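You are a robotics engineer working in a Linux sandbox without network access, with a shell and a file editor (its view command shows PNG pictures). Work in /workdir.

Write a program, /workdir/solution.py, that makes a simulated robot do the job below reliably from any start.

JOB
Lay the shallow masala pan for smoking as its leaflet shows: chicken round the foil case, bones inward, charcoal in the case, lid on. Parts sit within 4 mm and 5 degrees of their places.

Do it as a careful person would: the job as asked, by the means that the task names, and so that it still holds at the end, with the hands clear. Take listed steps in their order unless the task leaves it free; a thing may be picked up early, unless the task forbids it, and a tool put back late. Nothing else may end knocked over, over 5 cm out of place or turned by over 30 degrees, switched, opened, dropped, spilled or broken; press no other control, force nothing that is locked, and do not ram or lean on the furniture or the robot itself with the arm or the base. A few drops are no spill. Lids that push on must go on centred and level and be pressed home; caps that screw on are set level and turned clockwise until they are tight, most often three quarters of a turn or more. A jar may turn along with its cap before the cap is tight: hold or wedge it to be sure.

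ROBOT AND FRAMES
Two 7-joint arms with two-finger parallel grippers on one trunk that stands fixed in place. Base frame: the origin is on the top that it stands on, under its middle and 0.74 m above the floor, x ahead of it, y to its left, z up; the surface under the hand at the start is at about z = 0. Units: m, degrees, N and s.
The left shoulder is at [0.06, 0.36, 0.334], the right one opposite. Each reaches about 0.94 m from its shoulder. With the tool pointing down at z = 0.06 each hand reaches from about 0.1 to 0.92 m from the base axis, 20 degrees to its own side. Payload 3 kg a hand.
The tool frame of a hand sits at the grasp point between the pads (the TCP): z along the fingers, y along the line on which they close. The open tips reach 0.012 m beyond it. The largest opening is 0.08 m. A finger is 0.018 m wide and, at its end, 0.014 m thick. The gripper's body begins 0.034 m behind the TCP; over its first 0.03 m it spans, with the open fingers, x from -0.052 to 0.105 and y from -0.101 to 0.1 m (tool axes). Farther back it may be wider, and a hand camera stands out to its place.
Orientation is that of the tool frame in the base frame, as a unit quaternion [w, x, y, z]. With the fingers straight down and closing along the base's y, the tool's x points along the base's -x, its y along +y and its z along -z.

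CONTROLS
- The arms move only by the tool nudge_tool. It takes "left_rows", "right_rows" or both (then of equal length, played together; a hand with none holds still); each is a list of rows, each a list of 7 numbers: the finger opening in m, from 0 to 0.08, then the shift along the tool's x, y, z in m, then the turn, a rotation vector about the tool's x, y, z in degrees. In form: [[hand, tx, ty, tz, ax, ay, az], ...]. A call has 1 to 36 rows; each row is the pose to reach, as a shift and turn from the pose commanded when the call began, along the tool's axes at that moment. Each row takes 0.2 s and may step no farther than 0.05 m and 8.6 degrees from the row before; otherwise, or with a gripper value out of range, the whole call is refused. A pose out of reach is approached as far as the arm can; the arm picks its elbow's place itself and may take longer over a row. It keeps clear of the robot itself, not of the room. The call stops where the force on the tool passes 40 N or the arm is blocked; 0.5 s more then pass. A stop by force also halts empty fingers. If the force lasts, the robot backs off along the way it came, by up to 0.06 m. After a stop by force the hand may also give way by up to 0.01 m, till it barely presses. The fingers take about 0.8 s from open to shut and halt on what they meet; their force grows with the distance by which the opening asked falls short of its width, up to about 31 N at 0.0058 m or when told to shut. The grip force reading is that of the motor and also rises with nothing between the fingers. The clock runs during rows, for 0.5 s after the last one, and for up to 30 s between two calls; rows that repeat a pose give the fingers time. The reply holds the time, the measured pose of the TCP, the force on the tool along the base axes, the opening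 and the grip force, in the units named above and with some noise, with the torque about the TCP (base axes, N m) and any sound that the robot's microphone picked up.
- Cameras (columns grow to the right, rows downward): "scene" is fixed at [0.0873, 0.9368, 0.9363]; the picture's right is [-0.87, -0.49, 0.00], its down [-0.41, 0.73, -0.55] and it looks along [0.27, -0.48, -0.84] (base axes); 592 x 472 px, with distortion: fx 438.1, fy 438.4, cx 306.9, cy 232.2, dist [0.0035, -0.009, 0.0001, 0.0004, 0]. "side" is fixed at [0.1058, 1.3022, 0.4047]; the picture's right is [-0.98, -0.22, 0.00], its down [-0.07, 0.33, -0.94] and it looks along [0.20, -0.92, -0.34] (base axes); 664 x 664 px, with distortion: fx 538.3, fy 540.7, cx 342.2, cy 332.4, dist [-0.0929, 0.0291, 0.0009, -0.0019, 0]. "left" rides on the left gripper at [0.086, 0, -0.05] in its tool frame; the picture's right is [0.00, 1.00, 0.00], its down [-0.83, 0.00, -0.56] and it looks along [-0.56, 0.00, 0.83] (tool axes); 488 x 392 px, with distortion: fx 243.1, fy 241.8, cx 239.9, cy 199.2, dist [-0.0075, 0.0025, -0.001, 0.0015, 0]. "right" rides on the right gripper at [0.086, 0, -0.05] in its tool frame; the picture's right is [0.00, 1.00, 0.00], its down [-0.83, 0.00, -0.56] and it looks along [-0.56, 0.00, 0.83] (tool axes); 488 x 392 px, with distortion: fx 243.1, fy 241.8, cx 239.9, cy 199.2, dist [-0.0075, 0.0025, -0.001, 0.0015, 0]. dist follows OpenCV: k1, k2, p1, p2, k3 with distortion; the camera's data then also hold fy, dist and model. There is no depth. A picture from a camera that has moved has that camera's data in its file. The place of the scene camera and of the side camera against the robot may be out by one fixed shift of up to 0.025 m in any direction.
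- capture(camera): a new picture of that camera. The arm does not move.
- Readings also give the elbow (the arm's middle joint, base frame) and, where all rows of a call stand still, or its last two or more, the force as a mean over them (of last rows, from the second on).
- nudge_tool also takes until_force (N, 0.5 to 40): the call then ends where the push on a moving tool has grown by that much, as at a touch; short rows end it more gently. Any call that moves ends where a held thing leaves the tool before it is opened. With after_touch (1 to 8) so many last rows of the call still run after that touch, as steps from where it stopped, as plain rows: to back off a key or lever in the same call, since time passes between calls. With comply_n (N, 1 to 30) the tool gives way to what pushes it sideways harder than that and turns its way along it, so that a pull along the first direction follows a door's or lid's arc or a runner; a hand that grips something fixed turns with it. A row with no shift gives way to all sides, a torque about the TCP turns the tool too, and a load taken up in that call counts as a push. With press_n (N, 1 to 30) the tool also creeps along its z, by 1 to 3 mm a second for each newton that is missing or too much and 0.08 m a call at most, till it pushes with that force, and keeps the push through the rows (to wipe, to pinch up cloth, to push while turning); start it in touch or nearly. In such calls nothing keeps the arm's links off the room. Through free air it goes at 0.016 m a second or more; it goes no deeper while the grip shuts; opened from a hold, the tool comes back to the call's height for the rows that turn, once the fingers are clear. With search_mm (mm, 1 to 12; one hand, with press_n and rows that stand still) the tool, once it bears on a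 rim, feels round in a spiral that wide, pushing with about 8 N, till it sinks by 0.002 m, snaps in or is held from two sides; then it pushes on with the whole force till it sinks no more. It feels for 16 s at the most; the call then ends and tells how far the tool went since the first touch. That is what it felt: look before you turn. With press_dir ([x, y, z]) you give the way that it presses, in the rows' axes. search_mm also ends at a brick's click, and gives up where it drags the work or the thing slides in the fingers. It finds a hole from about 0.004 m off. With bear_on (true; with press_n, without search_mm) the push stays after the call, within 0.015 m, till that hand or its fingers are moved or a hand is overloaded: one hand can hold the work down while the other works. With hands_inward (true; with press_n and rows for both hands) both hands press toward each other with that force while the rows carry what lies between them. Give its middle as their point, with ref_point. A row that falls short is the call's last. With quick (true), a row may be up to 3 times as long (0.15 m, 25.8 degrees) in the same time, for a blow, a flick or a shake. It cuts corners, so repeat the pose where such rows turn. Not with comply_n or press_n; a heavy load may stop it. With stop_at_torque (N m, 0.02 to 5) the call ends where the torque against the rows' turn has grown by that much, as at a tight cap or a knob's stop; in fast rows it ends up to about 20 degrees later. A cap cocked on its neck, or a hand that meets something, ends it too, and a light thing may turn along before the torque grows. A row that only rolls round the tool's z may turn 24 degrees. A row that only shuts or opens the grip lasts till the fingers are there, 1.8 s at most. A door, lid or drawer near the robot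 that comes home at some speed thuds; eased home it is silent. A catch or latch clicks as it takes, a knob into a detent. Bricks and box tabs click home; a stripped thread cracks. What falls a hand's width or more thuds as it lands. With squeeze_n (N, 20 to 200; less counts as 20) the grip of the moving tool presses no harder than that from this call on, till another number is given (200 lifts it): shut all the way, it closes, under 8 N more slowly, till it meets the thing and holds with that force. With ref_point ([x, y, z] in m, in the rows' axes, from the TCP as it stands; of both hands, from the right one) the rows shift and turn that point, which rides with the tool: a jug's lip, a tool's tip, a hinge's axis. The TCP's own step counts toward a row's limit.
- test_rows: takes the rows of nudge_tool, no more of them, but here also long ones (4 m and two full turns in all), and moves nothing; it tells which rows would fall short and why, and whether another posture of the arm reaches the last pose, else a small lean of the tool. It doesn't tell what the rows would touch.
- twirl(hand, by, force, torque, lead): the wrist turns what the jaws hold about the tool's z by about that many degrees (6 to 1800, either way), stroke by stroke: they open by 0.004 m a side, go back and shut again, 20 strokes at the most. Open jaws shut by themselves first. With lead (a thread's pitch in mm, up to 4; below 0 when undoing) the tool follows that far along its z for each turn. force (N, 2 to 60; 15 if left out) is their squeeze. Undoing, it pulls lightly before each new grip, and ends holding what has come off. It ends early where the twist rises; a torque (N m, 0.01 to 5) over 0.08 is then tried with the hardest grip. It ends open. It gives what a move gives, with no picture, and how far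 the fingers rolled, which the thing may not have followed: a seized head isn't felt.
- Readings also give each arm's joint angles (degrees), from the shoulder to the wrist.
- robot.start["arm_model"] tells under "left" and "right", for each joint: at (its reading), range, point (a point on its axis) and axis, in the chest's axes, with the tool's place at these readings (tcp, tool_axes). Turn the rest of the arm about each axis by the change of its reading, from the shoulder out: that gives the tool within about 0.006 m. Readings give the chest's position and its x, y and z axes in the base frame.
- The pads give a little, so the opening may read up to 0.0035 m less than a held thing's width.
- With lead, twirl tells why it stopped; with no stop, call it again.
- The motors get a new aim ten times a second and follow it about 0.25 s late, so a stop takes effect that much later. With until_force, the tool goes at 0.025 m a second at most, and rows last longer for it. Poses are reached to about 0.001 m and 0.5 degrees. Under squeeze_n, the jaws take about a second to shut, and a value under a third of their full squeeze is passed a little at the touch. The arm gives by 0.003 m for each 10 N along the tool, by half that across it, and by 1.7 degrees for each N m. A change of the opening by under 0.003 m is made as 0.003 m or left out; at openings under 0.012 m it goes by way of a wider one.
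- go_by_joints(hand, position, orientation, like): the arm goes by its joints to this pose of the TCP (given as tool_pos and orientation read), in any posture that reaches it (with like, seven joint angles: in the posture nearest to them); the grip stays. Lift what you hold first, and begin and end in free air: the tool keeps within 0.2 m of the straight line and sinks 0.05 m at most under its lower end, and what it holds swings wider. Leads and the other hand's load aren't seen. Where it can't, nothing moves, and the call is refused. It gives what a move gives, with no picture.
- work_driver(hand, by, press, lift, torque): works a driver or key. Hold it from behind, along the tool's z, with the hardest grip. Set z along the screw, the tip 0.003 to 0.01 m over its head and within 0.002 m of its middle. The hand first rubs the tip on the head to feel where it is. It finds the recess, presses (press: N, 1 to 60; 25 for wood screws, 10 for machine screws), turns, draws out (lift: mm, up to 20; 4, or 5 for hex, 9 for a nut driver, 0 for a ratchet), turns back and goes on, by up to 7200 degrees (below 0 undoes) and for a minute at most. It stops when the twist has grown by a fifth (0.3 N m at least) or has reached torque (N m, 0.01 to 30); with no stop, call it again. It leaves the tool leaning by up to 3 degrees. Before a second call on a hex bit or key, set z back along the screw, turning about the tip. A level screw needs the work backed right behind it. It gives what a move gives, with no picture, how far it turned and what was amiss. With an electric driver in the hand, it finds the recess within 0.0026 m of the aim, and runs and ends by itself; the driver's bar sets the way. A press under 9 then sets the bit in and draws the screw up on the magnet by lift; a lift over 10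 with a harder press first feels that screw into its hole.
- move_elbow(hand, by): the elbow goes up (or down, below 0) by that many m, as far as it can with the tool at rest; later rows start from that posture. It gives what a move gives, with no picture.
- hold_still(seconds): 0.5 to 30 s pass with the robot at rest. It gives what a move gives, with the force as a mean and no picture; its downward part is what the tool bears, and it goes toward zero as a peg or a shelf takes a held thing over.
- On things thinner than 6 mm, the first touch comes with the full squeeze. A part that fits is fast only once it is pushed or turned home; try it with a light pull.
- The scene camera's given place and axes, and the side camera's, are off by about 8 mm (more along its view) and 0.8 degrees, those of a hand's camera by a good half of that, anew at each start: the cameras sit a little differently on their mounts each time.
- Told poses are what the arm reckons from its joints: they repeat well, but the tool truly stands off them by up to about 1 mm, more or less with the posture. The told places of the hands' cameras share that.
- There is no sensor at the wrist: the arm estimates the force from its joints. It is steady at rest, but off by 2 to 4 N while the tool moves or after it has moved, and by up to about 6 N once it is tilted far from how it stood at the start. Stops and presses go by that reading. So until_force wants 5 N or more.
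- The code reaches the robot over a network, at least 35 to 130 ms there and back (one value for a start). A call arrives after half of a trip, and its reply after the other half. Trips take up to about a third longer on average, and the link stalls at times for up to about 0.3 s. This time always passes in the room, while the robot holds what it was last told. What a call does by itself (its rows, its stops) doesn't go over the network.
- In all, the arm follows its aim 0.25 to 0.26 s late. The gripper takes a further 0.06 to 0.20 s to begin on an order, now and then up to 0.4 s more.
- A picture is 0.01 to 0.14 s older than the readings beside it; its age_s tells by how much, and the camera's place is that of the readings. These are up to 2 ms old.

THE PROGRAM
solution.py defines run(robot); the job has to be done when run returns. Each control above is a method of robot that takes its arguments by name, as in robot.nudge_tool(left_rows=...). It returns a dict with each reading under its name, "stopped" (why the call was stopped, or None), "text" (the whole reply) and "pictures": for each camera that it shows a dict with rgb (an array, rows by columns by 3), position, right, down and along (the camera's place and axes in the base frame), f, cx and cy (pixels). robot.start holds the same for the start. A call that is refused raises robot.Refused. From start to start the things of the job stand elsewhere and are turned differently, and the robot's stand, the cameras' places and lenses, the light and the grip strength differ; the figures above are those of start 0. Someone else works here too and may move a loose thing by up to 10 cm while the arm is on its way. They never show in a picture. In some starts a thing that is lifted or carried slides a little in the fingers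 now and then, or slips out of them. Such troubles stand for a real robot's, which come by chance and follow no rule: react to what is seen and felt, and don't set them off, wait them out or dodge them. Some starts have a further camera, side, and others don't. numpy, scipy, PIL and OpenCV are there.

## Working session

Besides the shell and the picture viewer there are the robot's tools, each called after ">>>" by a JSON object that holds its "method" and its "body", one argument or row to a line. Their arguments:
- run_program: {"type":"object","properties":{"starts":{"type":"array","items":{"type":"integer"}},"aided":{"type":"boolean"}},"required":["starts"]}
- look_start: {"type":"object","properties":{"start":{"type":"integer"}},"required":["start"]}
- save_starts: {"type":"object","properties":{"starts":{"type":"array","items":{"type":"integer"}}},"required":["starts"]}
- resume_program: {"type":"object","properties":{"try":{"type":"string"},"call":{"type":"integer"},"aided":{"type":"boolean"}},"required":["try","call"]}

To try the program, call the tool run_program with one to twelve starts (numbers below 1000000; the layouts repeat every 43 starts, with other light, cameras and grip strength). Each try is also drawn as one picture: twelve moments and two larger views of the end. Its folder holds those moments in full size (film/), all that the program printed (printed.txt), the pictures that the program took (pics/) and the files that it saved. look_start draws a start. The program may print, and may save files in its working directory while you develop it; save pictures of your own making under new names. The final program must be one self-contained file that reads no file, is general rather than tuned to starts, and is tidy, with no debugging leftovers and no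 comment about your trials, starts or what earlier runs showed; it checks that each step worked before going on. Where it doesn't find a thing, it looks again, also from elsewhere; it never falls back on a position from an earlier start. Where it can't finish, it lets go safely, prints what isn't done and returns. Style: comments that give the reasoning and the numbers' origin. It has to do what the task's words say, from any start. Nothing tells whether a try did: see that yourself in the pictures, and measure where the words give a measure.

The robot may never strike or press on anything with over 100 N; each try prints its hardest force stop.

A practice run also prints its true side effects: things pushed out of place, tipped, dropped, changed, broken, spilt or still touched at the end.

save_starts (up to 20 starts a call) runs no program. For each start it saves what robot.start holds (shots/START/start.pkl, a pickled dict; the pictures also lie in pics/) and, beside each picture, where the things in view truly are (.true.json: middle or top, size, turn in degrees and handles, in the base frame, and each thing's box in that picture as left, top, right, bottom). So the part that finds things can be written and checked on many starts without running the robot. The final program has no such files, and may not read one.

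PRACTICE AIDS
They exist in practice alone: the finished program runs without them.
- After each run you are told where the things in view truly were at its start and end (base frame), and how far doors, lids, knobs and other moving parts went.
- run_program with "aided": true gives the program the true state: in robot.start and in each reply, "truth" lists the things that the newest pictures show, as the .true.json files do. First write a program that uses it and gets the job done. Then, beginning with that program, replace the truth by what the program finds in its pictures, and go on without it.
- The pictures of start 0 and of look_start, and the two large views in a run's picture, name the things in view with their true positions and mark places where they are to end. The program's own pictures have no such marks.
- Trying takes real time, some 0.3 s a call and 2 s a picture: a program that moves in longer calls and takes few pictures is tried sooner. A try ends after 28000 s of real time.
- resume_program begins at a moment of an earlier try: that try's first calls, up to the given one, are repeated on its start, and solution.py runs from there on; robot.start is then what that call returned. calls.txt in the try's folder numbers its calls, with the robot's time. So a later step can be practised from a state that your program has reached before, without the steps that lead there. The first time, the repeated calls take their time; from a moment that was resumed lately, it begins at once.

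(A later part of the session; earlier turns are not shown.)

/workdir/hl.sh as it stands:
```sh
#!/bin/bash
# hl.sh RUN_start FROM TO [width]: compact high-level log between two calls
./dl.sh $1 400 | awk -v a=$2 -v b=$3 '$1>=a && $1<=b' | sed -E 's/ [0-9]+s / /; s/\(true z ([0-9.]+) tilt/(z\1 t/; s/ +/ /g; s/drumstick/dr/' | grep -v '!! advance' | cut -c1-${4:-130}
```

```bash
cd /workdir; cat src/42_cook.py
```

```text
# ---------------------------------------------------------------- the job

PARKED = Pose([0.20, -0.70, 0.42], pointing_down(90))       # the right hand, out of the left arm's way
HOVER, LOW = 0.10, 0.04     # heights over a grip: clear of all loose things, and for a last look
TOUCH = 7                   # N; the force reading itself wanders by 4
SQUEEZE = 20                # N, the gentlest grip there is


class Cook:
    """Lays the pan with the left hand, which reaches all the things."""

    def __init__(self, robot):
        self.room = Room(robot)
        self.arm = self.room.arms["left"]
        self.scene = Scene(robot, self.arm)
        self.held = None        # the thing in the hand
        self.hold = None        # its pose in the tool frame
        self.source = None      # and the stroke by which it was taken
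        self.laid = {}          # the things in the pan and their places, in the order of laying
        self.blocked = []       # tool poses on the way to which the hand was held up

    # -- choosing grips and ways

    def opening(self, thing, grip, pose):
        """7 mm to spare at each side, or between laid pieces as much of that as there is room for."""
        for play in (0.014, 0.011):
            if self.hand_gap(thing, pose @ grip.pose, grip.width + play) > 0.004:
                return min(grip.width + play, 0.08)
        return grip.width + thing.play

    def strokes(self, tool):
        """Ways down to a tool pose. By the pan's wall they start farther in, where the arm has more room."""
        inward = (self.scene.pan.pose.p - tool.p) * [1, 1, 0]
        if 0.05 < np.linalg.norm(inward) < RIM_RADIUS:
            inward /= np.linalg.norm(inward)
            return [[tool.shifted(shift * inward + [0, 0, HOVER]), tool.shifted(0.002 * inward + [0, 0, LOW]), tool]
                    for shift in (0.005, 0.05)]
        return [[tool.shifted([0, 0, HOVER]), tool.shifted([0, 0, LOW]), tool]]

    def stroke(self, tool):
        strokes = self.strokes(tool)
        return len(strokes) > 1 and easiest(strokes, self.arm.effort)[0] or strokes[0]

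    def gap(self, thing, centres, radii):
        """The least gap to the other things of balls that come straight down to these centres."""
        points = np.vstack([other.points for other in self.scene.others(thing)])
        points = points[cdist(points[:, :2], centres[:1, :2])[:, 0] < 0.3]
        above = np.maximum(centres[:, 2:] - points[:, 2], 0)
        return (np.hypot(cdist(centres[:, :2], points[:, :2]), above) - radii[:, None]).min(initial=1.0)

    def hand_gap(self, thing, tool, opening):
        """The fingers count as 3 mm thinner: unlike the rest of the hand, they may brush what they pass."""
        balls = hand_balls(opening)
        return self.gap(thing, tool(balls[:, :3]), balls[:, 3] - 0.003 * (balls[:, 2] > -0.03))

    def failures(self, tool):
        """How often the hand was held up on its way to about this pose."""
        return sum(distance < 0.01 and angle < 6 for distance, angle in map(tool.gap, self.blocked))

    def cost(self, thing, grip, pose):
        """How awkward it is to come down to a grip on a thing in this pose; infinite if it can't be done."""
        tool = pose @ grip.pose
        gap = self.hand_gap(thing, tool, grip.width + thing.play)
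        if gap < 0:
            return np.inf
        return (4e6 * max(0, 0.006 - gap) ** 2 + 200 * self.failures(tool)
                + min(self.arm.effort(stroke, NO_LOAD) for stroke in self.strokes(tool)))

    # -- taking and setting down

    def go(self, *poses, **how):
        if not self.arm.move(*poses, **how):
            self.blocked.append(poses[-1])
            raise Setback("the hand was held up")

    def travel(self, stroke, onward=()):
        try:
            self.arm.travel([*stroke, *onward])
        except Setback:
            self.blocked.append(stroke[-1])
            raise

    def lower(self, tool):
        """Feel the way down to a pose; returns how far above it the tool has ended.

        The arm may lag by 2 mm to a side; a short last move in the same direction cuts that to 0.5.
        """
        self.arm.move(tool.shifted([0, 0, 0.008]), step=0.005, until_force=TOUCH + 2)
        if self.arm.pose.p[2] < tool.p[2] + 0.01:
            self.arm.move(tool, step=0.003, until_force=TOUCH)
        return self.arm.pose.p[2] - tool.p[2]

    def approach(self, thing, grip, onward=()):
        """Come down toward a grip, looking twice on the way; returns the stroke as the thing then lies."""
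        arm, scene = self.arm, self.scene
        stroke = self.stroke(thing.pose @ grip.pose)
        hover, low, _ = [thing.pose.inv() @ pose for pose in stroke]
        arm.set_grip(self.opening(thing, grip, thing.pose))
        self.travel(stroke, onward)
        pictures = [scene.picture()]
        scene.see(thing, pictures, 0.008, 10)
        self.go(thing.pose @ low)
        pictures.append(scene.picture())
        scene.see(thing, pictures, 0.004, 6)
        scene.verify(thing, pictures)
        return thing.pose @ hover, thing.pose @ low, thing.pose @ grip.pose

    def reach(self, low, tool):
        """Bring the open fingers down round a thing."""
        self.go(low)
        if self.lower(tool) > 0.0025:
            self.blocked.append(tool)
            raise Setback("the hand was held up")

    def take(self, thing, grip, stroke):
        """Go on down, grip the thing and lift it."""
        arm, (hover, low, tool) = self.arm, stroke
        self.reach(low, tool)
        arm.set_grip(0, squeeze_n=200 if thing is self.scene.lid else SQUEEZE)
        if abs(arm.width - grip.width) > 0.006:
            raise Setback("the fingers closed to %.3f m, not %.3f" % (arm.width, grip.width))
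        # The fingers centre it between them; any miss along the pads stays.
        self.source = stroke
        self.held, self.hold = thing, (grip.pose @ Pose(tool.inv()(arm.pose.p) * [1, 0, 1])).inv()
        points = thinned(self.hold(thing.shape.points), 0.4 * thing.shape.size)
        arm.load, arm.held_width = np.c_[points, np.full(len(points), 0.003)], arm.width
        self.go(low, hover)

    def way_down(self, place):
        """Bring the held thing over its place, as the pan now stands; returns the stroke and the picture."""
        pan = self.scene.pan
        # Half of its rim, seen past the hand, now and then puts a pan that was just found 3 mm off.
        for allowed in (0.0025, 0.004, 0.005):
            stroke, before = self.stroke(pan.pose @ place @ self.hold.inv()), pan.pose
            self.travel(stroke)
            picture = self.scene.picture()
            if self.scene.check(pan, picture, allowed):
                return [pan.pose @ before.inv() @ pose for pose in stroke], picture
        raise Setback("the pan doesn't show where it should")

    def way_to_seat(self, place):
        """As way_down, for the lid. Its skirt has 1.5 mm of play, so it is seen in one picture with the rim."""
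        arm, lid, pan = self.arm, self.scene.lid, self.scene.pan
        for _ in range(3):
            _, picture = self.way_down(place)
            expected = arm.pose @ self.hold
            self.scene.see_held_lid(picture, expected)
            self.hold = arm.pose.inv() @ lid.pose
            distance, angle = lid.pose.gap(expected)
            if distance < 0.005 and angle < 3:
                rim = RIM.fit([picture], pan.pose, sliding(0.0015))[1]
                # Let go just above its seat, it drops in; a skirt that rubs under the stiff arm jerks the pan.
                return self.stroke((rim @ place @ self.hold.inv()).shifted([0, 0, 0.002]))
        raise Setback("it keeps sliding in the fingers")

    def set_down(self, stroke):
        """Lower the held thing along a stroke, let go, and see where it has come to lie."""
        arm, scene, thing, (hover, low, tool) = self.arm, self.scene, self.held, stroke
        in_pan = scene.pan.holds(tool.p)
        self.go(low, step=0.02)
        early = self.lower(tool) > 0.005        # it has slid down in the fingers, or rests on something
        thing.pose, self.held, arm.load = tool @ self.hold, None, NO_LOAD
        arm.set_grip(arm.width + (thing.play if in_pan else 0.012))
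        if thing is scene.charcoal and in_pan and not early:
            self.right_charcoal(tool)
        self.withdraw(thing, stroke)

    def withdraw(self, thing, stroke):
        """Rise from a thing, looking twice on the way."""
        self.go(stroke[1], step=0.01)
        near = self.scene.picture()
        self.go(stroke[0])
        self.scene.see(thing, [self.scene.picture(), near], 0.005, 8)

    def right_charcoal(self, tool):
        """With the open fingers round its top: rock it back past plumb and ease it onto its level foot.

        The finger moves with the arm, since jaws that open would let it swing over again.
        """
        charcoal = self.scene.charcoal
        tips = charcoal.pose.R @ charcoal.TIPS
        touch = tool.shifted((self.arm.opening - charcoal.widths[1]) / 2 * charcoal.pose.R[:, 1] + [0, 0, 0.0005])
        for lead, step in ((0.004, 0.002), (-0.0025, 0.001), (0.004, 0.001)):      # tipped, its top is 4 mm over
            self.go(touch.shifted(lead * tips), step=step)

    def let_go(self):
        """Lower what is held till it is borne, open the fingers and rise clear of the things."""
        arm = self.arm
        # Unless it is nearly down, it goes back to where it came from.
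        with suppress(Setback):
            if len(arm.load) and arm.pose(arm.load[:, :3])[:, 2].min() > 0.085:
                arm.travel(self.source)
                arm.move(self.source[1], step=0.01, until_force=TOUCH + 2)
        if len(arm.load):
            lowest = arm.pose(arm.load[:, :3])[:, 2].min()
            arm.load = NO_LOAD
            arm.move(arm.pose.shifted([0, 0, -lowest]), step=0.004, until_force=TOUCH)
        if self.held:
            self.held.pose, self.held = arm.pose @ self.hold, None      # where to look for it first
        if arm.opening == 0:
            arm.set_grip(arm.width + 0.009)
        if arm.pose.p[2] < 0.13:
            arm.move(arm.pose.at_height(0.13), step=0.015)

    # -- laying

    def by_way_of_tray(self, thing, grips, rest, place):
        """Move a thing to a free spot on the tray where it rests so and can be taken on toward its place."""
        tray = self.scene.tray
        self.scene.check(tray, self.scene.look_at(tray.pose.p, FAR))
        priced = [(self.cost(thing, grip, thing.pose), grip) for grip in grips]
        grips = [grip for price, grip in sorted(priced, key=lambda pair: max(pair[0], 60)) if np.isfinite(price)]
        spots = [flat(x, y, TRAY_FLOOR, yaw) @ rest for yaw in (0, 45, -45, 90, -90, 135, -135, 180)
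                 for y in (0.06, 0, -0.06) for x in (0, 0.09, -0.09)]
        points = thinned(thing.shape.points, 0.008)

        def cost(choice):
            grip, pose = choice[0], tray.pose @ choice[1]
            if self.gap(thing, pose(points), np.full(len(points), 0.004)) < 0.004:
                return np.inf
            price = self.cost(thing, grip, pose)
            return price + self.choose(thing, place, pose)[1] if np.isfinite(price) else price
        choice, _ = easiest([(grip, spot) for grip in grips[:3] for spot in spots], cost, 60)
        if choice is None:
            raise Setback("there is no way to take hold of it")
        self.take(thing, choice[0], self.approach(thing, choice[0]))
        stroke = self.stroke(tray.pose @ choice[1] @ self.hold.inv())
        self.travel(stroke)
        self.set_down(stroke)

    def arrival(self, thing, grip, place):
        """How a thing held so is best set in its place (a round one may be turned), and the cost."""
        pan = self.scene.pan
        places = [place @ flat(0, 0, 0, yaw) for yaw in range(0, 360, 360 if thing.turn else 45)]
        if pan.holds(thing.pose.p) and not thing.turn:      # the charcoal may be in it
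            places = [Pose(place.p, pan.pose.R.T @ thing.pose.R)]
        return easiest(places, lambda place: self.cost(thing, grip, pan.pose @ place), 20)

    def grips(self, thing):
        """The grips for a thing's next move: into its place, or onto its foot first."""
        # Each degree that a piece lies askew in the pan takes 1 mm of the hand's room, unless the hand stays straight.
        twists = (0, 2, -2, 4, -4, 7, -7) if thing.turn and self.scene.pan.holds(thing.pose.p) else (0,)
        return [Grip(Pose(grip.pose.p, rot_z(twist) @ grip.pose.R), grip.width)
                for twist in twists for grip in (thing.grips() if thing.upright else [thing.turning_up()[0]])]

    def choose(self, thing, place, pose=None):
        """The best of these grips, and the cost."""
        there = copy(thing)
        there.pose = pose or thing.pose

        def cost(grip):
            price = self.cost(thing, grip, there.pose)
            return price + self.arrival(thing, grip, place)[1] if there.upright and np.isfinite(price) else price
        return easiest(self.grips(there), cost, 60)

    def obstacle(self, thing):
        """The last laid of a thing's neighbours, if they keep the fingers from it."""
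        near = [other for other in self.laid if other is not self.scene.case and apart(other.pose.p, thing.pose.p) < 0.1]

        def has_room(grip):
            tool = thing.pose @ grip.pose
            return self.hand_gap(thing, tool, grip.width + thing.play) > 0 and not self.failures(tool)
        return near[-1] if near and not any(map(has_room, self.grips(thing))) else None

    def advance(self, thing, place, share):
        """One move toward a thing's place: straight there, or to the tray to get a better hold of it."""
        grip, _ = self.choose(thing, place)
        base = self.scene.base(thing, thing.pose.p)
        # To turn a thing up, the hand lies nearly level; off the tray it might meet what belongs to others.
        if (grip is None or (base is not self.scene.pan and self.cost(thing, grip, thing.pose) > 150)
                or (base is None and not thing.upright)):
            self.by_way_of_tray(thing, thing.plain_grips(), thing.rest, place)
        elif not thing.upright:
            self.by_way_of_tray(thing, [grip], thing.turning_up()[1], place)
        else:
            stroke = self.approach(thing, grip)
            if self.sits(thing, place, share):      # it only looked amiss from farther off
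                self.go(stroke[0])
            elif thing.tipped:
                self.reach(*[pose.shifted(0.003 * thing.pose.R @ thing.TIPS) for pose in stroke[1:]])
                self.right_charcoal(stroke[2])
                self.withdraw(thing, stroke)
            else:
                self.take(thing, grip, stroke)
                self.set_down(self.way_down(self.arrival(thing, grip, place)[0])[0])

    def move_lid(self, place):
        """Carry the lid level, in straight lines that keep it off the arm's column, and set it down."""
        arm, lid, pan = self.arm, self.scene.lid, self.scene.pan

        def carry(choice):
            grip, place = choice
            start, end = lid.pose @ grip.pose, pan.pose @ place @ grip.pose
            via = start.toward(end, 2)[0].at_height(max(start.p[2], end.p[2]) + HOVER)
            out = (via.p - arm.shoulder) * [1, 1, 0]
            via = via.shifted(out * max(0, 0.33 / np.linalg.norm(out) - 1))
            return [start.shifted([0, 0, HOVER]), via, end.shifted([0, 0, HOVER]), end]

        def cost(choice):
            price = self.cost(lid, choice[0], lid.pose)
            return price + arm.effort([lid.pose.shifted([0, 0, HOVER]) @ choice[0].pose, lid.pose @ choice[0].pose,
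                                       *carry(choice)]) if np.isfinite(price) else price
        # The hand turns about as the arm swings round its column.
        goal = pan.pose @ place
        swing = heading(goal.p - arm.shoulder) - heading(lid.pose.p - arm.shoulder)
        choice, _ = easiest([(grip, place @ flat(0, 0, 0, lid.pose.yaw + share * swing - goal.yaw))
                             for share in (1, 0.5, 0) for grip in lid.grips()], cost, 90)
        if choice is None:
            raise Setback("there is no way to carry it")
        way = carry(choice)
        self.take(lid, choice[0], self.approach(lid, choice[0], way))
        if place is LID_SEAT:
            arm.move(*way[1:-1], step=0.02)     # if it falls short, way_to_seat goes on by joints
            self.set_down(self.way_to_seat(choice[1]))
        else:
            self.go(*way[1:-1], step=0.02)
            self.set_down(self.stroke(way[-1]))

    def sits(self, thing, place, share):
        """Whether a thing was last seen within this share of the 4 mm allowed, and within 4 of the 5 degrees."""
        distance, angle = thing.pose.gap(self.scene.pan.pose @ place)
        return distance < 0.004 * share and (angle < 4 or not thing.turn) and not thing.tipped

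    def lay(self, thing, place):
        """Move a thing till it is seen in its place, with room left for the error of the seeing."""
        scene = self.scene
        for attempt in range(12):
            share = 0.65 if attempt < 4 else 0.8
            moved = thing if thing is scene.lid else self.obstacle(thing) or thing
            try:
                if thing is scene.lid:
                    self.move_lid(place)
                elif moved is thing:
                    self.advance(thing, place, share)
                else:
                    self.by_way_of_tray(moved, moved.grips(), moved.rest, self.laid.pop(moved))
            except Setback as trouble:
                self.recover(moved, trouble)
                if thing is not scene.lid:      # only a close look is good enough for the small things
                    continue
            if self.sits(thing, place, share):
                return
        raise Failed("the %s is not in its place" % thing.name)

    def recover(self, thing, trouble):
        print("%s: %s" % (thing.name, trouble))
        self.let_go()
        if not isinstance(trouble, Misjudged):
            self.scene.find(thing)

    def still_sits(self, thing, pictures):
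        """Whether a laid thing is in its place: in pictures from above or, if in doubt, at a close look."""
        place, last = self.laid[thing], thing.pose
        try:
            self.scene.see(thing, pictures, 0.005, 7)
            # These pictures are good to 2 mm and 4 degrees; unless they show a change, the last close look stands.
            distance, angle = last.gap(thing.pose)
            if distance < 0.002 and angle < 4 and not thing.tipped:
                thing.pose = last
                return self.sits(thing, place, 1)
        except Setback:
            self.scene.find(thing)
        grip, _ = easiest(thing.grips(), lambda grip: self.arm.effort(self.stroke(thing.pose @ grip.pose)))
        if grip is None or not thing.upright:
            return False
        try:
            self.go(self.approach(thing, grip)[0])
        except Setback as trouble:
            self.recover(thing, trouble)
            return False
        return self.sits(thing, place, 0.8)

    def misplaced(self):
        """The last laid thing that no longer sits, if there is one."""
        pictures = self.scene.look_into_pan()
        if not self.scene.check(self.scene.pan, pictures[0], 0.0025):
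            pictures = self.scene.look_into_pan()
        return next((thing for thing in reversed(self.laid) if not self.still_sits(thing, pictures)), None)

    def open_steps(self):
        return [(kind, place) for kind, place in STEPS if place not in self.laid.values()]

    def fill(self):
        """Lay what is missing, in the leaflet's order, till a look from above shows nothing amiss."""
        for _ in range(30):
            kind, place = next(iter(self.open_steps()), (None, None))
            # Once the charcoal stands, it is in the hand's way; so the chicken is checked before that, too.
            thing = self.misplaced() if kind in (Charcoal, None) else None
            if thing:
                place = self.laid.pop(thing)
            elif kind:
                # The one that is easiest to lay; if none can go straight there, the one farthest from the arm's column.
                thing = min((thing for thing in self.scene.things if type(thing) is kind and thing not in self.laid),
                            key=lambda thing: (self.choose(thing, place)[1], -apart(thing.pose.p, self.arm.shoulder)))
            else:
                return
            self.lay(thing, place)
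            self.laid[thing] = place
        raise Failed("the things in the pan keep shifting")

    def cover(self):
        """Put the lid on. If the chicken has shifted meanwhile, lift it off again and put that right."""
        scene, aside = self.scene, self.scene.lid.pose
        for _ in range(3):
            self.fill()
            self.room.covered = scene.pan
            before = scene.look_into_pan()
            self.lay(scene.lid, LID_SEAT)
            if not scene.has_shifted(before):
                return
            self.lay(scene.lid, scene.pan.pose.inv() @ aside)
            self.room.covered = None
        raise Failed("the chicken keeps shifting under the lid")

    def work(self):
        scene = self.scene
        self.room.arms["right"].travel([PARKED])
        self.arm.set_grip(0.08)
        scene.survey()
        self.cover()


def run(robot):
    cook = Cook(robot)
    try:
        cook.work()
    except (Failed, robot.Refused) as trouble:
        steps = [kind.name for kind, _ in cook.open_steps()] + ["lid"]
        print("Stopped: %s. Not done: %s." % (trouble, ", ".join(steps)))
        cook.let_go()
```

```bash
cd /workdir; ./hl.sh 055_start1055 780 899 200 | head -90; cat src/dev_run.py; cat x8.py; cat dv.py
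```

```text
782 see lid [1.51] [0.3082 0.161 0. ] yaw 0.0 tilt 0 ERR 0.2 0.0 yaw 0.0 (z0.0290 t 0)
784 see lid [1.41] [0.308 0.161 0. ] yaw 0.0 tilt 0 ERR -0.0 0.0 yaw 0.0 (z0.0290 t 0)
790 SET lid [0. 0. 0.067] 56
793 check pan True 1.60 [-0.1 -0.1 0. ] [0.344 0.4499 0. ] yaw 0.2 tilt 0 ERR 1.0 -0.1 yaw 0.2 (z0.0380 t 0)
793 held lid [1.06, 1.41, 1.41] [ 0. -0.7 -0.6] 0.5
795 !! DROP lid 0.029
796 !! set_down it has slipped out of the fingers match 1.62
796 !! move_lid it has slipped out of the fingers match 1.62
797 FIND lid
899 !! find the lid is nowhere to be seen match 0.13
899 !! lay the lid is nowhere to be seen match 0.13
899 END real 1115 cpu 109


# ================================================================ development harness (not in the final file)
import pickle, time, traceback, sys
np.set_printoptions(suppress=True, linewidth=220)
LOG = []; STATE = dict(calls=0, truth=[], clock=0, tag='')
def DEV(*a): print("%d %.0fs" % (STATE['calls'], STATE['clock']), *a, file=open("dev.txt", "a"))
class Proxy:
    def __init__(s, robot): s.r = robot; s.start = robot.start; s.Refused = robot.Refused
    def __getattr__(s, name):
        f = getattr(s.r, name)
        def call(**k):
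            STATE['calls'] += 1
            try: r = f(**k)
            except s.Refused as e: DEV('   REFUSED', name, str(e)[:200]); raise
            STATE['clock'] = r.get('clock', STATE['clock'])
            if name == 'capture':
                STATE['truth'] = r.get('truth', []); who = [fr.name for fr in traceback.extract_stack() if fr.name in TAGS]
                d = {k_: v for k_, v in dict(COOK[0].arm.reply, **r).items() if k_ != 'pictures'}
                d['pictures'] = {c: dict(p, rgb=cv2.imencode('.png', np.asarray(p['rgb'], np.uint8))[1] if False else None) for c, p in r['pictures'].items()}
                d['mount'] = (COOK[0].scene.mount.p, COOK[0].scene.mount.R); d['call'] = STATE['calls']
                LOG.append(('/'.join(who), d)); DEV('   picture', len(LOG), '/'.join(who))
            elif name == 'test_rows':
                if 'every row' not in r['text']: DEV('   test', r['text'][:260])
            else:
                side = k.get('hand') or ('left' if 'left_rows' in k else 'right')
                DEV('     ', name[:5], r[side + '_tool_pos'], np.round(r[side + '_joint angles']).astype(int).tolist(), r[side + '_ft_force'], r[side + '_grip_width'], 'STOPPED ' + str(r['stopped']) if r['stopped'] else '', {a: b for a, b in k.items() if a in ('until_force',)} or '', r['text'][r['text'].find('sound'):][:80] if 'sound' in r['text'] else '')
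            return r
        return call
TAGS = ('survey', 'find', 'confirm', 'approach', 'take', 'set_down', 'withdraw', 'misplaced', 'has_shifted', 'overviews', 'look_into_pan', 'check'); COOK = []
KEY = {'pan': 'masala', 'foil case': 'case', 'chunk': 'thigh'}
def against(thing, pose=None):
    pose = pose or thing.pose
    if pose is None: return 'none'
    T = [t for t in STATE['truth'] if KEY.get(thing.name, thing.name) in t['name']]
    o = '%s yaw %.1f tilt %.0f' % (pose.p.round(4), pose.yaw, np.degrees(np.arccos(np.clip(pose.R[2, 2], -1, 1))))
    if not T: return o
    t = min(T, key=lambda t: apart(t['centre'], pose.p)); e = (pose.p - t['centre']) * 1000
    return o + ' ERR %.1f %.1f yaw %.1f (true z %.4f tilt %s)' % (e[0], e[1], (pose.yaw - t['yaw'] + 180) % 360 - 180 if thing.turn or thing.name == 'pan' else 0, t['centre'][2], t['tilt'])
def wrap(cls, name, before=None, after=None):
    f = getattr(cls, name)
    def g(self, *a, **k):
        if before: before(self, *a)
        try: r = f(self, *a, **k)
        except Failed as e: DEV('  !!', name, e, 'match %.2f' % STATE.get('match', 0)); raise
        if after: after(self, r, *a)
        return r
    g.__name__ = name; setattr(cls, name, g)
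def _fit(s, r, *a): STATE['match'] = r[0]; STATE['fits'] = (STATE.get('fits', []) + [round(r[0], 2)])[-3:]; STATE['fit'] = r[1]
wrap(Shape, 'fit', after=_fit)
wrap(Scene, 'see', after=lambda s, r, t, *a: DEV('  see', t.name, STATE['fits'][-3 if t.name == 'charcoal' else -1:], 'TIPPED' * bool(t.tipped), against(t)))
wrap(Scene, 'confirm', after=lambda s, r, t, p, *a: DEV('  confirm', t.name, r, STATE['fits'], against(t) if r else against(t, p)))
wrap(Scene, 'check', after=lambda s, r, t, *a: DEV('  check', t.name, r, '%.2f' % STATE['match'], ((STATE['fit'].p - t.pose.p) * 1000).round(1), against(t)))
wrap(Scene, 'find', before=lambda s, t, *a: DEV(' FIND', t.name))
wrap(Scene, 'spot', after=lambda s, r, ts, *a: [DEV('  spot', t.name, against(t)) for t in ts])
wrap(Scene, 'survey', after=lambda s, r: DEV('SURVEYED mount', (s.mount.p * 1000).round(1), Rotation.from_matrix(s.mount.R).as_rotvec(degrees=True).round(2), 'pan', against(s.pan), 'leaflets', [l.p.round(2) for l in s.arm.room.leaflets]))
def _grip(t, g): w = t.pose @ g.pose; return 'yaw %.0f lean %.0f width %.3f' % (w.yaw, np.degrees(np.arcsin(w.R[2, 0])), g.width)
wrap(Cook, 'take'); wrap(Cook, 'approach', before=lambda s, t, g, *a: DEV(' TAKE', t.name, t.pose.p.round(3), _grip(t, g), 'cost %.0f' % s.cost(t, g, t.pose)))
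def _off(s, r, stroke):
    t, (base, place) = STATE['thing'], STATE['goal']
    e = (base.pose @ place).inv() @ t.pose; o = 'seen %s %s' % ((e.p * 1000).round(1), Rotation.from_matrix(e.R).as_rotvec(degrees=True).round(1))
    T = [u for u in STATE['truth'] if KEY.get(t.name, t.name) in u['name']]; P = [u for u in STATE['truth'] if 'masala' in u['name']]
    if T and P and base is s.scene.pan:
        u = min(T, key=lambda u: apart(u['centre'], t.pose.p)); G = flat(*P[0]['centre'][:2], 0, (P[0]['yaw'] + 90) % 180 - 90) @ place
        o += ' TRUE %s yaw %.0f tilt %s' % ((G.inv()(u['centre']) * 1000).round(1), (u['yaw'] - G.yaw + 180) % 360 - 180 if t.turn else 0, u['tilt'])
    DEV(' LAID' if base is s.scene.pan else ' STAGED', t.name, o)
def _wd(s, p): STATE['goal'] = (s.scene.pan, p); DEV(' SET', s.held.name, p.p.round(3), round(p.yaw))
wrap(Cook, 'way_down', before=_wd)
def _sd(s, st):
    STATE['thing'] = s.held
    if not s.scene.pan.holds(st[-1].p): STATE['goal'] = (s.scene.tray, s.scene.tray.pose.inv() @ st[-1] @ s.hold)
wrap(Cook, 'set_down', before=_sd, after=_off)
wrap(Scene, 'see_held_lid', after=lambda s, r, p, e: DEV('  held lid', STATE['fits'], ((s.lid.pose.p - e.p) * 1000).round(1), round(s.lid.pose.gap(e)[1], 1)))
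wrap(Cook, 'lay', before=lambda s, t, p: DEV('LAY', t.name))
wrap(Cook, 'misplaced', after=lambda s, r: DEV('MISPLACED', r and r.name), before=lambda s: DEV('INSPECT'))
wrap(Cook, 'right_charcoal', before=lambda s, t: DEV(' RIGHT charcoal'))
wrap(Cook, 'advance'); wrap(Cook, 'move_lid')
_init = Cook.__init__
def _init2(s, robot): _init(s, robot); COOK.append(s)
Cook.__init__ = _init2
_run = run
def run(robot):
    t0 = time.time()
    try: _run(Proxy(robot))
    finally: pickle.dump(LOG, open('log.pkl', 'wb')); DEV('END real %.0f cpu %.0f' % (time.time() - t0, time.process_time()))

# test of the recovery: the harness opens the fingers shortly before a thing is down
DROPPED = set(); RND = np.random.default_rng()
_lower = Cook.lower
def _lower2(s, tool):
    t = s.held
    if t is not None and (id(t), s.scene.pan.holds(tool.p)) not in DROPPED and RND.random() < (0.35 if t.name == 'drumstick' else 0.6):
        DROPPED.add((id(t), s.scene.pan.holds(tool.p))); h = RND.uniform(0.012, 0.032); arm = s.arm
        arm.move(tool.shifted([0, 0, h]), step=0.005); DEV(' !! DROP', t.name, round(h, 3))
        arm.set_grip(arm.width + 0.008); arm.opening = 0
        arm.load = NO_LOAD; raise Setback("it has slipped out of the fingers")
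    return _lower(s, tool)
Cook.lower = _lower2
def _rec(s, t, e): pass
_recover = Cook.recover
def _recover2(s, t, e):
    import io, contextlib
    with contextlib.redirect_stdout(io.StringIO()): _recover(s, t, e)
Cook.recover = _recover2
import glob,pickle,json,sys
for f in ['src/00_dev.py','src/10_base.py','src/20_motion.py']+sorted(glob.glob('src/[3-7]*.py'))+['src/dev_help.py']: exec(compile(open(f).read(),f,'exec'))
from mont import mont
def log(run): return pickle.load(open(glob.glob(f'runs/{run}_*/log.pkl')[0],'rb'))
def toolpose(r):
    w,x,y,z=r['left_orientation']; return Pose(r['left_tool_pos'],Rotation.from_quat([x,y,z,w]).as_matrix())
def pic(r,mount=Pose()):
    # fingers ride with the told camera
    return Picture(r['pictures']['left'],mount,hand_in_view(toolpose(r),r['left_grip_width']))
def mstr(m): return (m.p*1000).round(1),Rotation.from_matrix(m.R).as_rotvec(degrees=True).round(2)
def bgr(P): return P.rgb.clip(0,255).astype(np.uint8)[...,::-1].copy()
def overlay(P,items,centre=None,k=2,size=(372,300),gain=1):
    u,v=P.project(centre) if centre is not None else (P.rgb.shape[1]/2,P.rgb.shape[0]/2)
    M=np.array([[k,0,size[0]/2-u*k],[0,k,size[1]/2-v*k]]); im=cv2.warpAffine((bgr(P)*float(gain)).clip(0,255).astype(np.uint8),M,size,flags=cv2.INTER_CUBIC)
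    for (S,pose),c in zip(items,[(255,0,255),(0,255,0),(255,255,0)]*20):
        for q in P.project(pose(S.outline(P,pose)[0]))@M[:,:2].T+M[:,2]: cv2.circle(im,tuple(np.round(q).astype(int)),0,c,1)
    return im
_M={}
def mount_of(run):
    if run in _M: return _M[run]
    Ls=log(run); t=[tr(r,'masala') for _,r in Ls if tr(r,'masala')][0]; c=np.array(t['centre'][:2])
    Ps=[pic(r) for tag,r in Ls if any(k in tag for k in ('overview','calib','pan ',' set',' over')) and np.linalg.norm(np.array(r['left_tool_pos'][:2])-c)<0.3 and tr(r,'masala')]
    Ps=[P for P in Ps if P.sees(circle(0.12,0.075,50)+np.r_[c,0]).mean()>0.4]
    _M[run]=calibrate(Ps,c)[0]; return _M[run]
def err(T,F): return np.r_[(T.inv()(F.p)*1000),(F.yaw-T.yaw+180)%360-180]
def edge_targets(P,S,pose,reach=2.5):
    pts,d=S.outline(P,pose)
    if not len(pts): return pts,d,d
    a=np.arctan2(d[:,1],d[:,0])/2; n=np.c_[np.cos(a),np.sin(a)]; px=P.project(pose(pts)); o=np.arange(-reach,reach+.01,0.125)
    v=(sample(P.edges,px[:,None]+o[:,None]*n[:,None])*d[:,None]).sum(-1); v=ndimage.gaussian_filter1d(v,3,axis=1); k=v.argmax(1)
    ok=(v.max(1)>0.6)&(k>0)&(k<len(o)-1)
    return pts[ok],n[ok],(px+o[k][:,None]*n)[ok]
def logs(run): return {int(f.split('start')[1].split('/')[0]):dict(pickle.load(open(f,'rb'))) for f in sorted(glob.glob(f'runs/{run}_*/log.pkl'))}
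def DEV(*a): pass
def rlog(run):
    """list of picture replies of a harness run (index = picture number - 1)"""
    import os
    d=glob.glob(f'runs/{run}*/log.pkl')[0]; out=[]
    fs=sorted((f for f in glob.glob(d[:-7]+'pics/*_left.png') if not os.path.basename(f).startswith('000')),key=lambda f:int(os.path.basename(f).split('_')[0]))
    L=pickle.load(open(d,'rb'))
    if len(fs)!=len(L): print('pictures',len(fs),'log',len(L))
    for (tag,r),f in zip(L,fs): r['file']=f; r['tag']=tag; out.append(r)
    return [None]+out
def rpic(r,mount=None):
    data=dict(r['pictures']['left']); data['rgb']=cv2.imread(r['file'])[...,::-1]
    return Picture(data,mount or Pose(*r.get('mount',())),hand_in_view(toolpose(r),r['left_grip_width']))
```

```bash
cd /workdir; cat src/30_picture.py src/32_spotting.py; cut -c1-160 src/31_shapes.py | head -150
```

```text
# ---------------------------------------------------------------- pictures

def sample(image, pixels):
    """The image at pixels (n, m, 2), interpolated; zero outside."""
    return cv2.remap(image, pixels.astype(np.float32), None, cv2.INTER_LINEAR)


def hand_in_view(tool, width):
    """Corners of the gripper's body and of its fingers' tips and roots, with a millimetre to spare."""
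    body = [(x, y, z) for x in (0, 0.033) for y in (-0.06, 0.06) for z in (-0.034, -0.05)]
    fingers = [[(x, side * (width / 2 + y), z) for x in (-0.0095, 0.0095) for y, z in profile]
               for side in (-1, 1)
               for profile in ([(0.0, 0.0105), (0.0135, 0.0105), (0.018, -0.01), (0.0, -0.01)],
                               [(0.007, -0.008), (0.018, -0.008), (0.032, -0.05), (0.015, -0.05)])]
    return [tool(corners) for corners in [body, *fingers]]


class Picture:
    """A picture with its camera. mount is the camera's true pose in its told one."""

    def __init__(self, data, mount, hand, stance=None):
        self.rgb = np.asarray(data["rgb"], np.float32)
        self.stance = stance        # the tool's pose and the joint angles
        self.told = Pose(data["position"], np.array([data["right"], data["down"], data["along"]]).T)
        self.pose = self.told @ mount
        self.K = np.array([[data["f"], 0, data["cx"]], [0, data.get("fy", data["f"]), data["cy"]], [0, 0, 1]])
        self.dist = np.array(data.get("dist", [0.0] * 5), float)
        self.hand = self.mask(hand)
        self.clear = np.pad(1 - self.hand[3:-3, 3:-3], 3)

    def mask(self, parts):
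        """1 where any of these convex parts shows."""
        mask = np.zeros(self.rgb.shape[:2], np.float32)
        for part in parts:
            corners = cv2.convexHull(np.clip(self.project(part), -5000, 5000).astype(np.float32))
            cv2.fillConvexPoly(mask, np.round(corners * 16).astype(np.int32), 1, shift=4)
        return mask

    def project(self, points):
        """Pixels (..., 2) of points in the base frame; far outside for those behind or beside it."""
        local = self.pose.inv()(points)
        x, y = np.moveaxis(local[..., :2] / np.maximum(local[..., 2:], 1e-4), -1, 0)
        k1, k2, p1, p2, k3 = self.dist
        r2 = np.minimum(x * x + y * y, 2.0)
        gain = 1 + r2 * (k1 + r2 * (k2 + r2 * k3))
        x, y = (x * gain + 2 * p1 * x * y + p2 * (r2 + 2 * x * x),
                y * gain + 2 * p2 * x * y + p1 * (r2 + 2 * y * y))
        return np.stack([x * self.K[0, 0] + self.K[0, 2], y * self.K[1, 1] + self.K[1, 2]], -1)

    def rays(self, pixels):
        """Unit directions (n, 3) of pixels, in the camera's own axes."""
        plane = cv2.undistortPoints(np.asarray(pixels, float).reshape(-1, 1, 2), self.K, self.dist)[:, 0]
        rays = np.c_[plane, np.ones(len(plane))]
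        return rays / np.linalg.norm(rays, axis=1, keepdims=True)

    def at(self, image, points):
        """An image of this picture's size at points (n, 3) of the base frame."""
        return sample(image, self.project(points)[:, None])[:, 0]

    def sees(self, points):
        """Which points lie in the picture and not behind the hand."""
        return self.at(self.clear, points) > 0.99

    @cached_property
    def edges(self):
        """Each edge's direction as (cos 2a, sin 2a), scaled by how it stands out nearby.

        So a faint edge in the hand's shadow counts about as much as a bright one. Red against
        blue is a fourth channel: it marks the marinade's border, and no shadow changes it.
        """
        logs = np.log(cv2.GaussianBlur(self.rgb, (0, 0), 0.8) + 12)
        gy, gx = np.gradient(np.dstack([logs, 1.5 * (logs[..., 0] - logs[..., 2])]), axis=(0, 1))
        strength = np.sqrt((gx * gx + gy * gy).sum(2))
        scale = strength * (cv2.GaussianBlur(strength, (0, 0), 3) + np.median(strength)) + 1e-9
        return np.dstack([(gx * gx - gy * gy).sum(2), 2 * (gx * gy).sum(2)]) * (self.clear / scale)[..., None]


def on_level(camera, rays, z):
    rays = rays @ camera.R.T
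    return camera.p + rays * (z - camera.p[2]) / np.minimum(rays[:, 2:], -1e-3)


class Shape:
    """A thing's looks in its own frame: convex parts, and closed lines that show as edges."""

    def __init__(self, parts=(), lines=()):
        self.parts, self.lines = list(parts), list(lines)
        self.size = np.abs(np.vstack(self.parts + self.lines)[:, :2]).max()

    @cached_property
    def points(self):
        """Points all over it, some 4 mm apart."""
        cloud = [(part[:, None] + part) / 2 for part in self.parts]
        cloud += [np.linspace(line, np.roll(line, -1, 0), 60) for line in self.lines]
        return thinned(np.vstack([points.reshape(-1, 3) for points in cloud]), 0.004)

    def outline(self, picture, pose):
        """Points on the outline in this picture, and the edge's direction at each as in Picture.edges."""
        hulls = [part[cv2.convexHull(picture.project(pose(part)).astype(np.float32), returnPoints=False)[:, 0]]
                 for part in self.parts]
        points, angles = [], []
        for loop in hulls + self.lines:
            sides = np.diff(picture.project(pose(np.vstack([loop, loop[:1]]))), axis=0)
            run = np.r_[0, np.cumsum(np.minimum(np.hypot(*sides.T), 300))]
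            at = np.interp(np.linspace(0, run[-1], int(min(run[-1] / 1.5, 150)), endpoint=False), run, range(len(run)))
            i = at.astype(int)
            points.append(loop[i] + (np.roll(loop, -1, 0) - loop)[i] * (at - i)[:, None])
            angles.append(2 * np.arctan2(sides[i, 0], -sides[i, 1]))
        points, angles = np.vstack(points), np.concatenate(angles)
        shown = picture.sees(pose(points))
        if len(self.parts) > 1:
            inner = cv2.erode(picture.mask([pose(part) for part in self.parts]), np.ones((3, 3)))
            shown &= picture.at(inner, pose(points)) < 0.5
        return points[shown], np.c_[np.cos(angles), np.sin(angles)][shown]

    def match(self, pictures, pose, steps=np.zeros((1, 6)), blur=0.0):
        """How well the outline lies on edges, for the pose nudged by each step.

        About 1 where the thing is, about 0 elsewhere. blur (m) widens the edges.
        """
        turns = (Rotation.from_rotvec(steps[:, 3:]).as_matrix() @ pose.R).transpose(0, 2, 1)
        total, count = np.zeros(len(steps)), 0
        for picture in pictures:
            points, directions = self.outline(picture, pose)
            sigma = blur * picture.K[0, 0] / np.linalg.norm(pose.p - picture.pose.p)
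            edges = cv2.GaussianBlur(picture.edges, (0, 0), sigma) if sigma > 0.7 else picture.edges
            for some in np.array_split(np.arange(len(steps)), len(steps) // 2000 + 1) if len(points) else ():
                placed = points @ turns[some] + (pose.p + steps[some, :3])[:, None]
                total[some] += (sample(edges, picture.project(placed)) * directions).sum((1, 2))
            count += len(points)
        return total / max(count, 30)

    def fit(self, pictures, pose, ways, rounds=4):
        """The best match, and its pose, within some steps (k, 6) each way of the given pose."""
        travels = np.linalg.norm(ways[:, :3], axis=1) + 0.7 * self.size * np.linalg.norm(ways[:, 3:], axis=1)
        most, least = (8, 3) if len(ways) < 4 else (4, 2)
        counts = np.clip(travels / 0.0015, least, most).astype(int)
        ways, blur = ways / counts[:, None], 0.35 * (travels / counts).max()
        for _ in range(rounds):
            steps = np.stack(np.meshgrid(*[np.arange(-n, n + 1) for n in counts]), -1).reshape(-1, len(ways)) @ ways
            matches = self.match(pictures, pose, steps, blur)
            pose = pose.nudged(steps[np.argmax(matches)])
            ways, blur, counts = ways / 2.5, blur / 2.5, [least] * len(ways)
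        return float(matches.max()), pose


def sliding(shift, degrees=0.0, lift=0.0):
    """The ways in which a thing on a level surface may be off."""
    ways = np.diag([shift, shift, lift, 0, 0, np.radians(degrees)])
    return ways[ways.any(1)]


# ---------------------------------------------------------------- spotting things in a picture

def patch(picture, middle, reach, spacing):
    """Points (n, m, 3) round a middle, and which of them show and are within reach on the top."""
    x, y = np.meshgrid(*[np.arange(-reach, reach, spacing)] * 2)
    grid = middle + np.dstack([x, y, 0 * x])
    shown = sample(picture.clear, picture.project(grid)) > 0
    return grid, shown & (np.hypot(x, y) < reach) & (grid[..., 0] > 0.03) & (grid[..., 0] < WALL_X)


def peaks(values, least, apart):
    """Where a map has its separate maxima above a least value, the highest first."""
    rows, columns = np.nonzero((values == ndimage.maximum_filter(values, 2 * apart + 1)) & (values > least))
    kept = []
    for spot in sorted(zip(rows, columns), key=lambda spot: -values[spot]):
        if all(np.hypot(*np.subtract(spot, other)) > apart for other in kept):
            kept.append(spot)
    return kept


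def best_first(fits):
    return sorted(fits, key=lambda fit: -fit[0])


def sweep(shape, picture, middle, reach, rests, turn=0, spacing=0.004):
    """Matches and poses, the best first, of a shape anywhere within reach of a middle.

    rests are the ways in which it may lie there; turn is the step between the headings
    to try, or 0 for a round thing.
    """
    poses = [flat(*middle, yaw) @ rest for rest in rests for yaw in range(0, 360, turn or 360)]
    grid, inside = patch(picture, middle, reach, spacing)
    steps = np.pad(grid[inside] - middle, ((0, 0), (0, 3)))
    matches = np.zeros((*inside.shape, len(poses)), np.float32)
    for i, pose in enumerate(poses):
        matches[inside, i] = shape.match([picture], pose, steps, 0.35 * spacing)
    # The coarse grid can't tell a thing from its likeness turned about, so several ways are refined.
    matches = ndimage.maximum_filter(matches, (3, 3, 1))
    return best_first(
        best_first(shape.fit([picture], poses[i].shifted(grid[spot] - middle), sliding(2 * spacing, 0.7 * turn), 3)
                   for i in np.argsort(-matches[spot])[:4])[0]
        for spot in peaks(ndimage.gaussian_filter(matches.max(2), 0.7), 0.1, 5)[:20])


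def dark_spots(picture, middle, reach):
    """The contrasts and places of black things about 0.03 across."""
    grid, inside = patch(picture, middle, reach, 0.002)
    brightness = ndimage.uniform_filter(sample(picture.rgb.max(2), picture.project(grid)), 5) + 5
    # Two thirds of the surroundings must be brighter: that rules out the corners of larger dark things.
    around = [np.roll(brightness, step[:2].round().astype(int), (0, 1)) for step in circle(15, 0, 12)]
    contrast = np.sort(around, axis=0)[4] / brightness * ndimage.binary_erosion(inside, iterations=5)
    return [(contrast[spot], Pose(grid[spot])) for spot in peaks(contrast, 1.6, 12)]


def leaflets(pictures):
    """The poses of the leaflets along the wall: the middle of each one's lower edge."""
    ways = np.array([[0.03, 0, 0, 0, 0, 0], [0, 0.03, 0, 0, 0, 0], [0, 0, 0, 0, 0, np.radians(5)]])
    found = []
    for match, pose in best_first(LEAFLET.fit(pictures, flat(0.53, y, 0), ways) for y in np.arange(-0.7, 1.0, 0.05)):
        if match > 1.0 and all(abs(pose.p[1] - other.p[1]) > 0.42 for other in found):
            found.append(pose)
    return found


# ---------------------------------------------------------------- the things' shapes

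def lofted(sections):
    """Convex parts between elliptic sections along x: (x, middle y, middle z, half y, half z) in mm."""
    ring = circle(1, 0, 16)[:, [2, 0, 1]]
    rings = [([x, y, z] + ring * [0, ry, rz]) / 1000 for x, y, z, ry, rz in sections]
    return [np.vstack(pair) for pair in zip(rings, rings[1:])]


def tube(radius, path):
    ball = radius * np.vstack([circle(np.cos(a), np.sin(a), 12) for a in np.radians([-70, -35, 0, 35, 70])])
    return [np.vstack([ball + a, ball + b]) for a, b in zip(path, path[1:])]


# Measured from the things' silhouettes, in mm about the middle of each.
# A drumstick lies along x with its bone toward -x.
DRUMSTICK = Shape(lofted([
    (-38.3, 0.6, -7.5, 3.5, 3.4), (-36.5, 0.6, -7.3, 6.6, 6.0), (-32, 0.7, -7, 8.9, 7.4), (-26, 0.6, -7, 6.7, 6.0),
    (-21, -0.2, -6.1, 4.8, 4.6), (-12, -1.2, -4, 9.1, 8.4), (0, 0.2, -3.1, 14.4, 11.6), (10, -0.2, -0.8, 15.2, 16.2),
    (18, 0.1, -0.3, 17.7, 15.4), (26, -0.1, -1.8, 15.3, 13.3), (32, -0.5, -1.3, 11.6, 10.2),
    (36, -0.8, -0.7, 7.1, 5.0), (38.7, -0.5, -1.1, 1.7, 0.8)]))
CHUNK = Shape([np.array([
    (24.1, -2.5, -10.4), (-22.8, 9.9, 9.5), (-18.3, -18.6, 5.2), (-9.8, 17.1, -13.7), (1.2, 5.8, 16.7),
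    (-24, -4.1, -11.8), (11, -17.8, 1.1), (18.4, 15.3, 4.5), (2, -7.9, -15.5), (-20.1, -13.5, 11.8),
    (-12.8, 19.5, 0.9), (-20.9, 16.9, -9.8), (18.8, 16.6, -14), (16.2, -12.5, -16.1), (-23.9, -10.1, 2.5),
    (-15.5, -13.5, -15.6), (-24.6, 11.4, -11), (-17, -10, 13.7), (3.2, -17.7, -12.2), (-5.1, 14.6, 12),
    (18.8, -9.6, 9.5), (20.9, 10.5, 0.8)]) / 1000])
# The charcoal as it is to stand, its long side upright.
CHARCOAL = Shape([np.array([
    (12.8, 11.8, 16.5), (-13.7, 8.8, -16.9), (-14, -7.6, 17), (13.2, -2.1, -15.6), (13.1, -10.4, 16.4),
    (-12.3, -11.1, 0.9), (-3.2, 11.9, 16.1), (13, 10.5, -1.7), (8.1, -8.5, -4), (-13.2, 6.2, 4.8),
    (-0.8, -9.6, -16.2), (12.5, 7.4, -16.9), (-3, 4.4, 17.7), (12.6, -6.7, 0.4), (8.7, 12.4, -0.8),
    (12.9, 11.1, -13.1), (-13.3, 11.7, -7.9), (1.9, -11.5, 16.2)]) / 1000])
# The round things count from the middle of their foot.
CASE = Shape(lines=[circle(0.032, 0.028, 60), circle(0.0205, 0.003, 60)])
KNOB = Shape(lines=[circle(0.0185, 0.056, 30)])
LID = Shape(lines=[circle(0.125, 0.009, 120), circle(0.112, 0.013, 120), *KNOB.lines])
RIM_RADIUS, RIM_HEIGHT = 0.120, 0.0732      # the inner edge of the pan's bright rim
RIM = Shape(lines=[circle(RIM_RADIUS, RIM_HEIGHT, 150)])
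HANDLES = Shape([part * [side, 1, 1] for side in (-1, 1) for part in tube(0.0055, [
    (0.126, 0.0352, 0.057), (0.149, 0.0322, 0.057), (0.158, 0.027, 0.057), (0.1615, 0.016, 0.057),
    (0.1615, -0.016, 0.057), (0.158, -0.027, 0.057), (0.149, -0.0322, 0.057), (0.126, -0.0352, 0.057)])])
TRAY = Shape(lines=[np.vstack([np.roll(circle(radius, 0.004, 24), -6 * i, 0)[:7] + (0.143 * x, 0.1005 * y, 0)
                               for i, (x, y) in enumerate([(1, 1), (-1, 1), (-1, -1), (1, -1)])])
                    for radius in (0.012, 0.0068)])     # outside and inside its low wall
LEAFLET = Shape(lines=[np.array([(0, -0.21, 0.002), (0, 0.21, 0.002), (0.153, 0.21, 0.265), (0.153, -0.21, 0.265)])])


# ---------------------------------------------------------------- the pan's rim as a gauge

def rim_rays(picture, middle, reach):
    """Rays to where the pan's dark inside meets its bright rim, sought so far (m) about a guess."""
    offsets = np.arange(-reach, reach, 0.0002)
    points = np.r_[middle[:2], RIM_HEIGHT] + circle(1, 0, 120)[:, None] * (RIM_RADIUS + offsets)[:, None]
    pixels = picture.project(points)
    # Masala and marinade have next to no blue; steel has.
    blue = ndimage.gaussian_filter1d(sample(np.ascontiguousarray(picture.rgb[..., 2]), pixels), 2, axis=1)
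    rise = np.gradient(blue, axis=1) / (np.minimum.accumulate(blue, axis=1) + 25)
    # The first steep rise outward: the rim's outer edge may rise again to a bright top.
    steep = (rise > 0.5 * rise.max(1, keepdims=True)) & (rise >= np.roll(rise, -1, 1)) & (rise >= np.roll(rise, 1, 1))
    found = pixels[np.arange(len(pixels)), steep.argmax(1)]
    good = sample(picture.clear, pixels).all(1) & (blue.max(1) > 1.8 * blue.min(1) + 8)
    return picture.rays(found[good]) if good.any() else np.zeros((0, 3))


def rim_misfit(camera, rays, middle):
    """How far the rays pass the rim, in pixels or thereabouts."""
    points = on_level(camera, rays, RIM_HEIGHT)
    return (np.hypot(*(points[:, :2] - middle).T) - RIM_RADIUS) * 240 / np.linalg.norm(points - camera.p, axis=1)


def calibrate(pictures, middle):
    """The camera's mount and the pan's middle, from pictures of the rim taken from several sides."""
    unknowns = np.r_[np.zeros(6), middle[:2]]
    for reach in (0.02, 0.006, 0.003):
        for picture in pictures:
            picture.pose = picture.told @ Pose().nudged(unknowns[:6])
        rays = [rim_rays(picture, unknowns[6:], reach) for picture in pictures]

        def misfit(x):
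            mount = Pose().nudged(x[:6])
            # The mount is said to be off by some 4 mm and 0.4 degrees.
            return np.concatenate([rim_misfit(p.told @ mount, r, x[6:]) for p, r in zip(pictures, rays)]
                                  + [x[:6] / [0.003, 0.003, 0.006, 0.005, 0.005, 0.005]])
        result = least_squares(misfit, unknowns, loss="soft_l1", f_scale=0.3, x_scale=0.001)
        unknowns = result.x
    if np.median(np.abs(result.fun)) > 0.5:
        raise Setback("the pictures of the pan don't agree")
    return Pose().nudged(unknowns[:6]), unknowns[6:]
```

```bash
cd /workdir; sed -n '/FIND lid/,$p' runs/055_start1055/dev.txt | tail -n 130 | grep -n picture | head -40; grep -n "picture" runs/055_start1055/dev.txt | tail -30 | head -8
```

```text
2:782 963s    picture 133 approach
5:784 964s    picture 134 approach
15:793 977s    picture 135 
29:801 986s    picture 136 find
33:805 990s    picture 137 find/overviews
36:808 993s    picture 138 find/overviews
40:812 999s    picture 139 find/overviews
45:817 1008s    picture 140 find
48:820 1010s    picture 141 find
51:823 1012s    picture 142 find
56:828 1020s    picture 143 find
61:833 1027s    picture 144 find
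65:837 1032s    picture 145 find
69:841 1036s    picture 146 find
72:844 1039s    picture 147 find
75:847 1042s    picture 148 find
80:852 1048s    picture 149 find
84:856 1052s    picture 150 find
89:861 1058s    picture 151 find
93:865 1063s    picture 152 find
97:869 1068s    picture 153 find
102:874 1075s    picture 154 find
106:878 1079s    picture 155 find
112:884 1088s    picture 156 find
116:888 1093s    picture 157 find
123:895 1104s    picture 158 find
127:899 1108s    picture 159 find
941:764 944s    picture 130 misplaced/approach
951:771 952s    picture 131 look_into_pan
955:775 956s    picture 132 look_into_pan
963:782 963s    picture 133 approach
966:784 964s    picture 134 approach
976:793 977s    picture 135 
990:801 986s    picture 136 find
994:805 990s    picture 137 find/overviews
```

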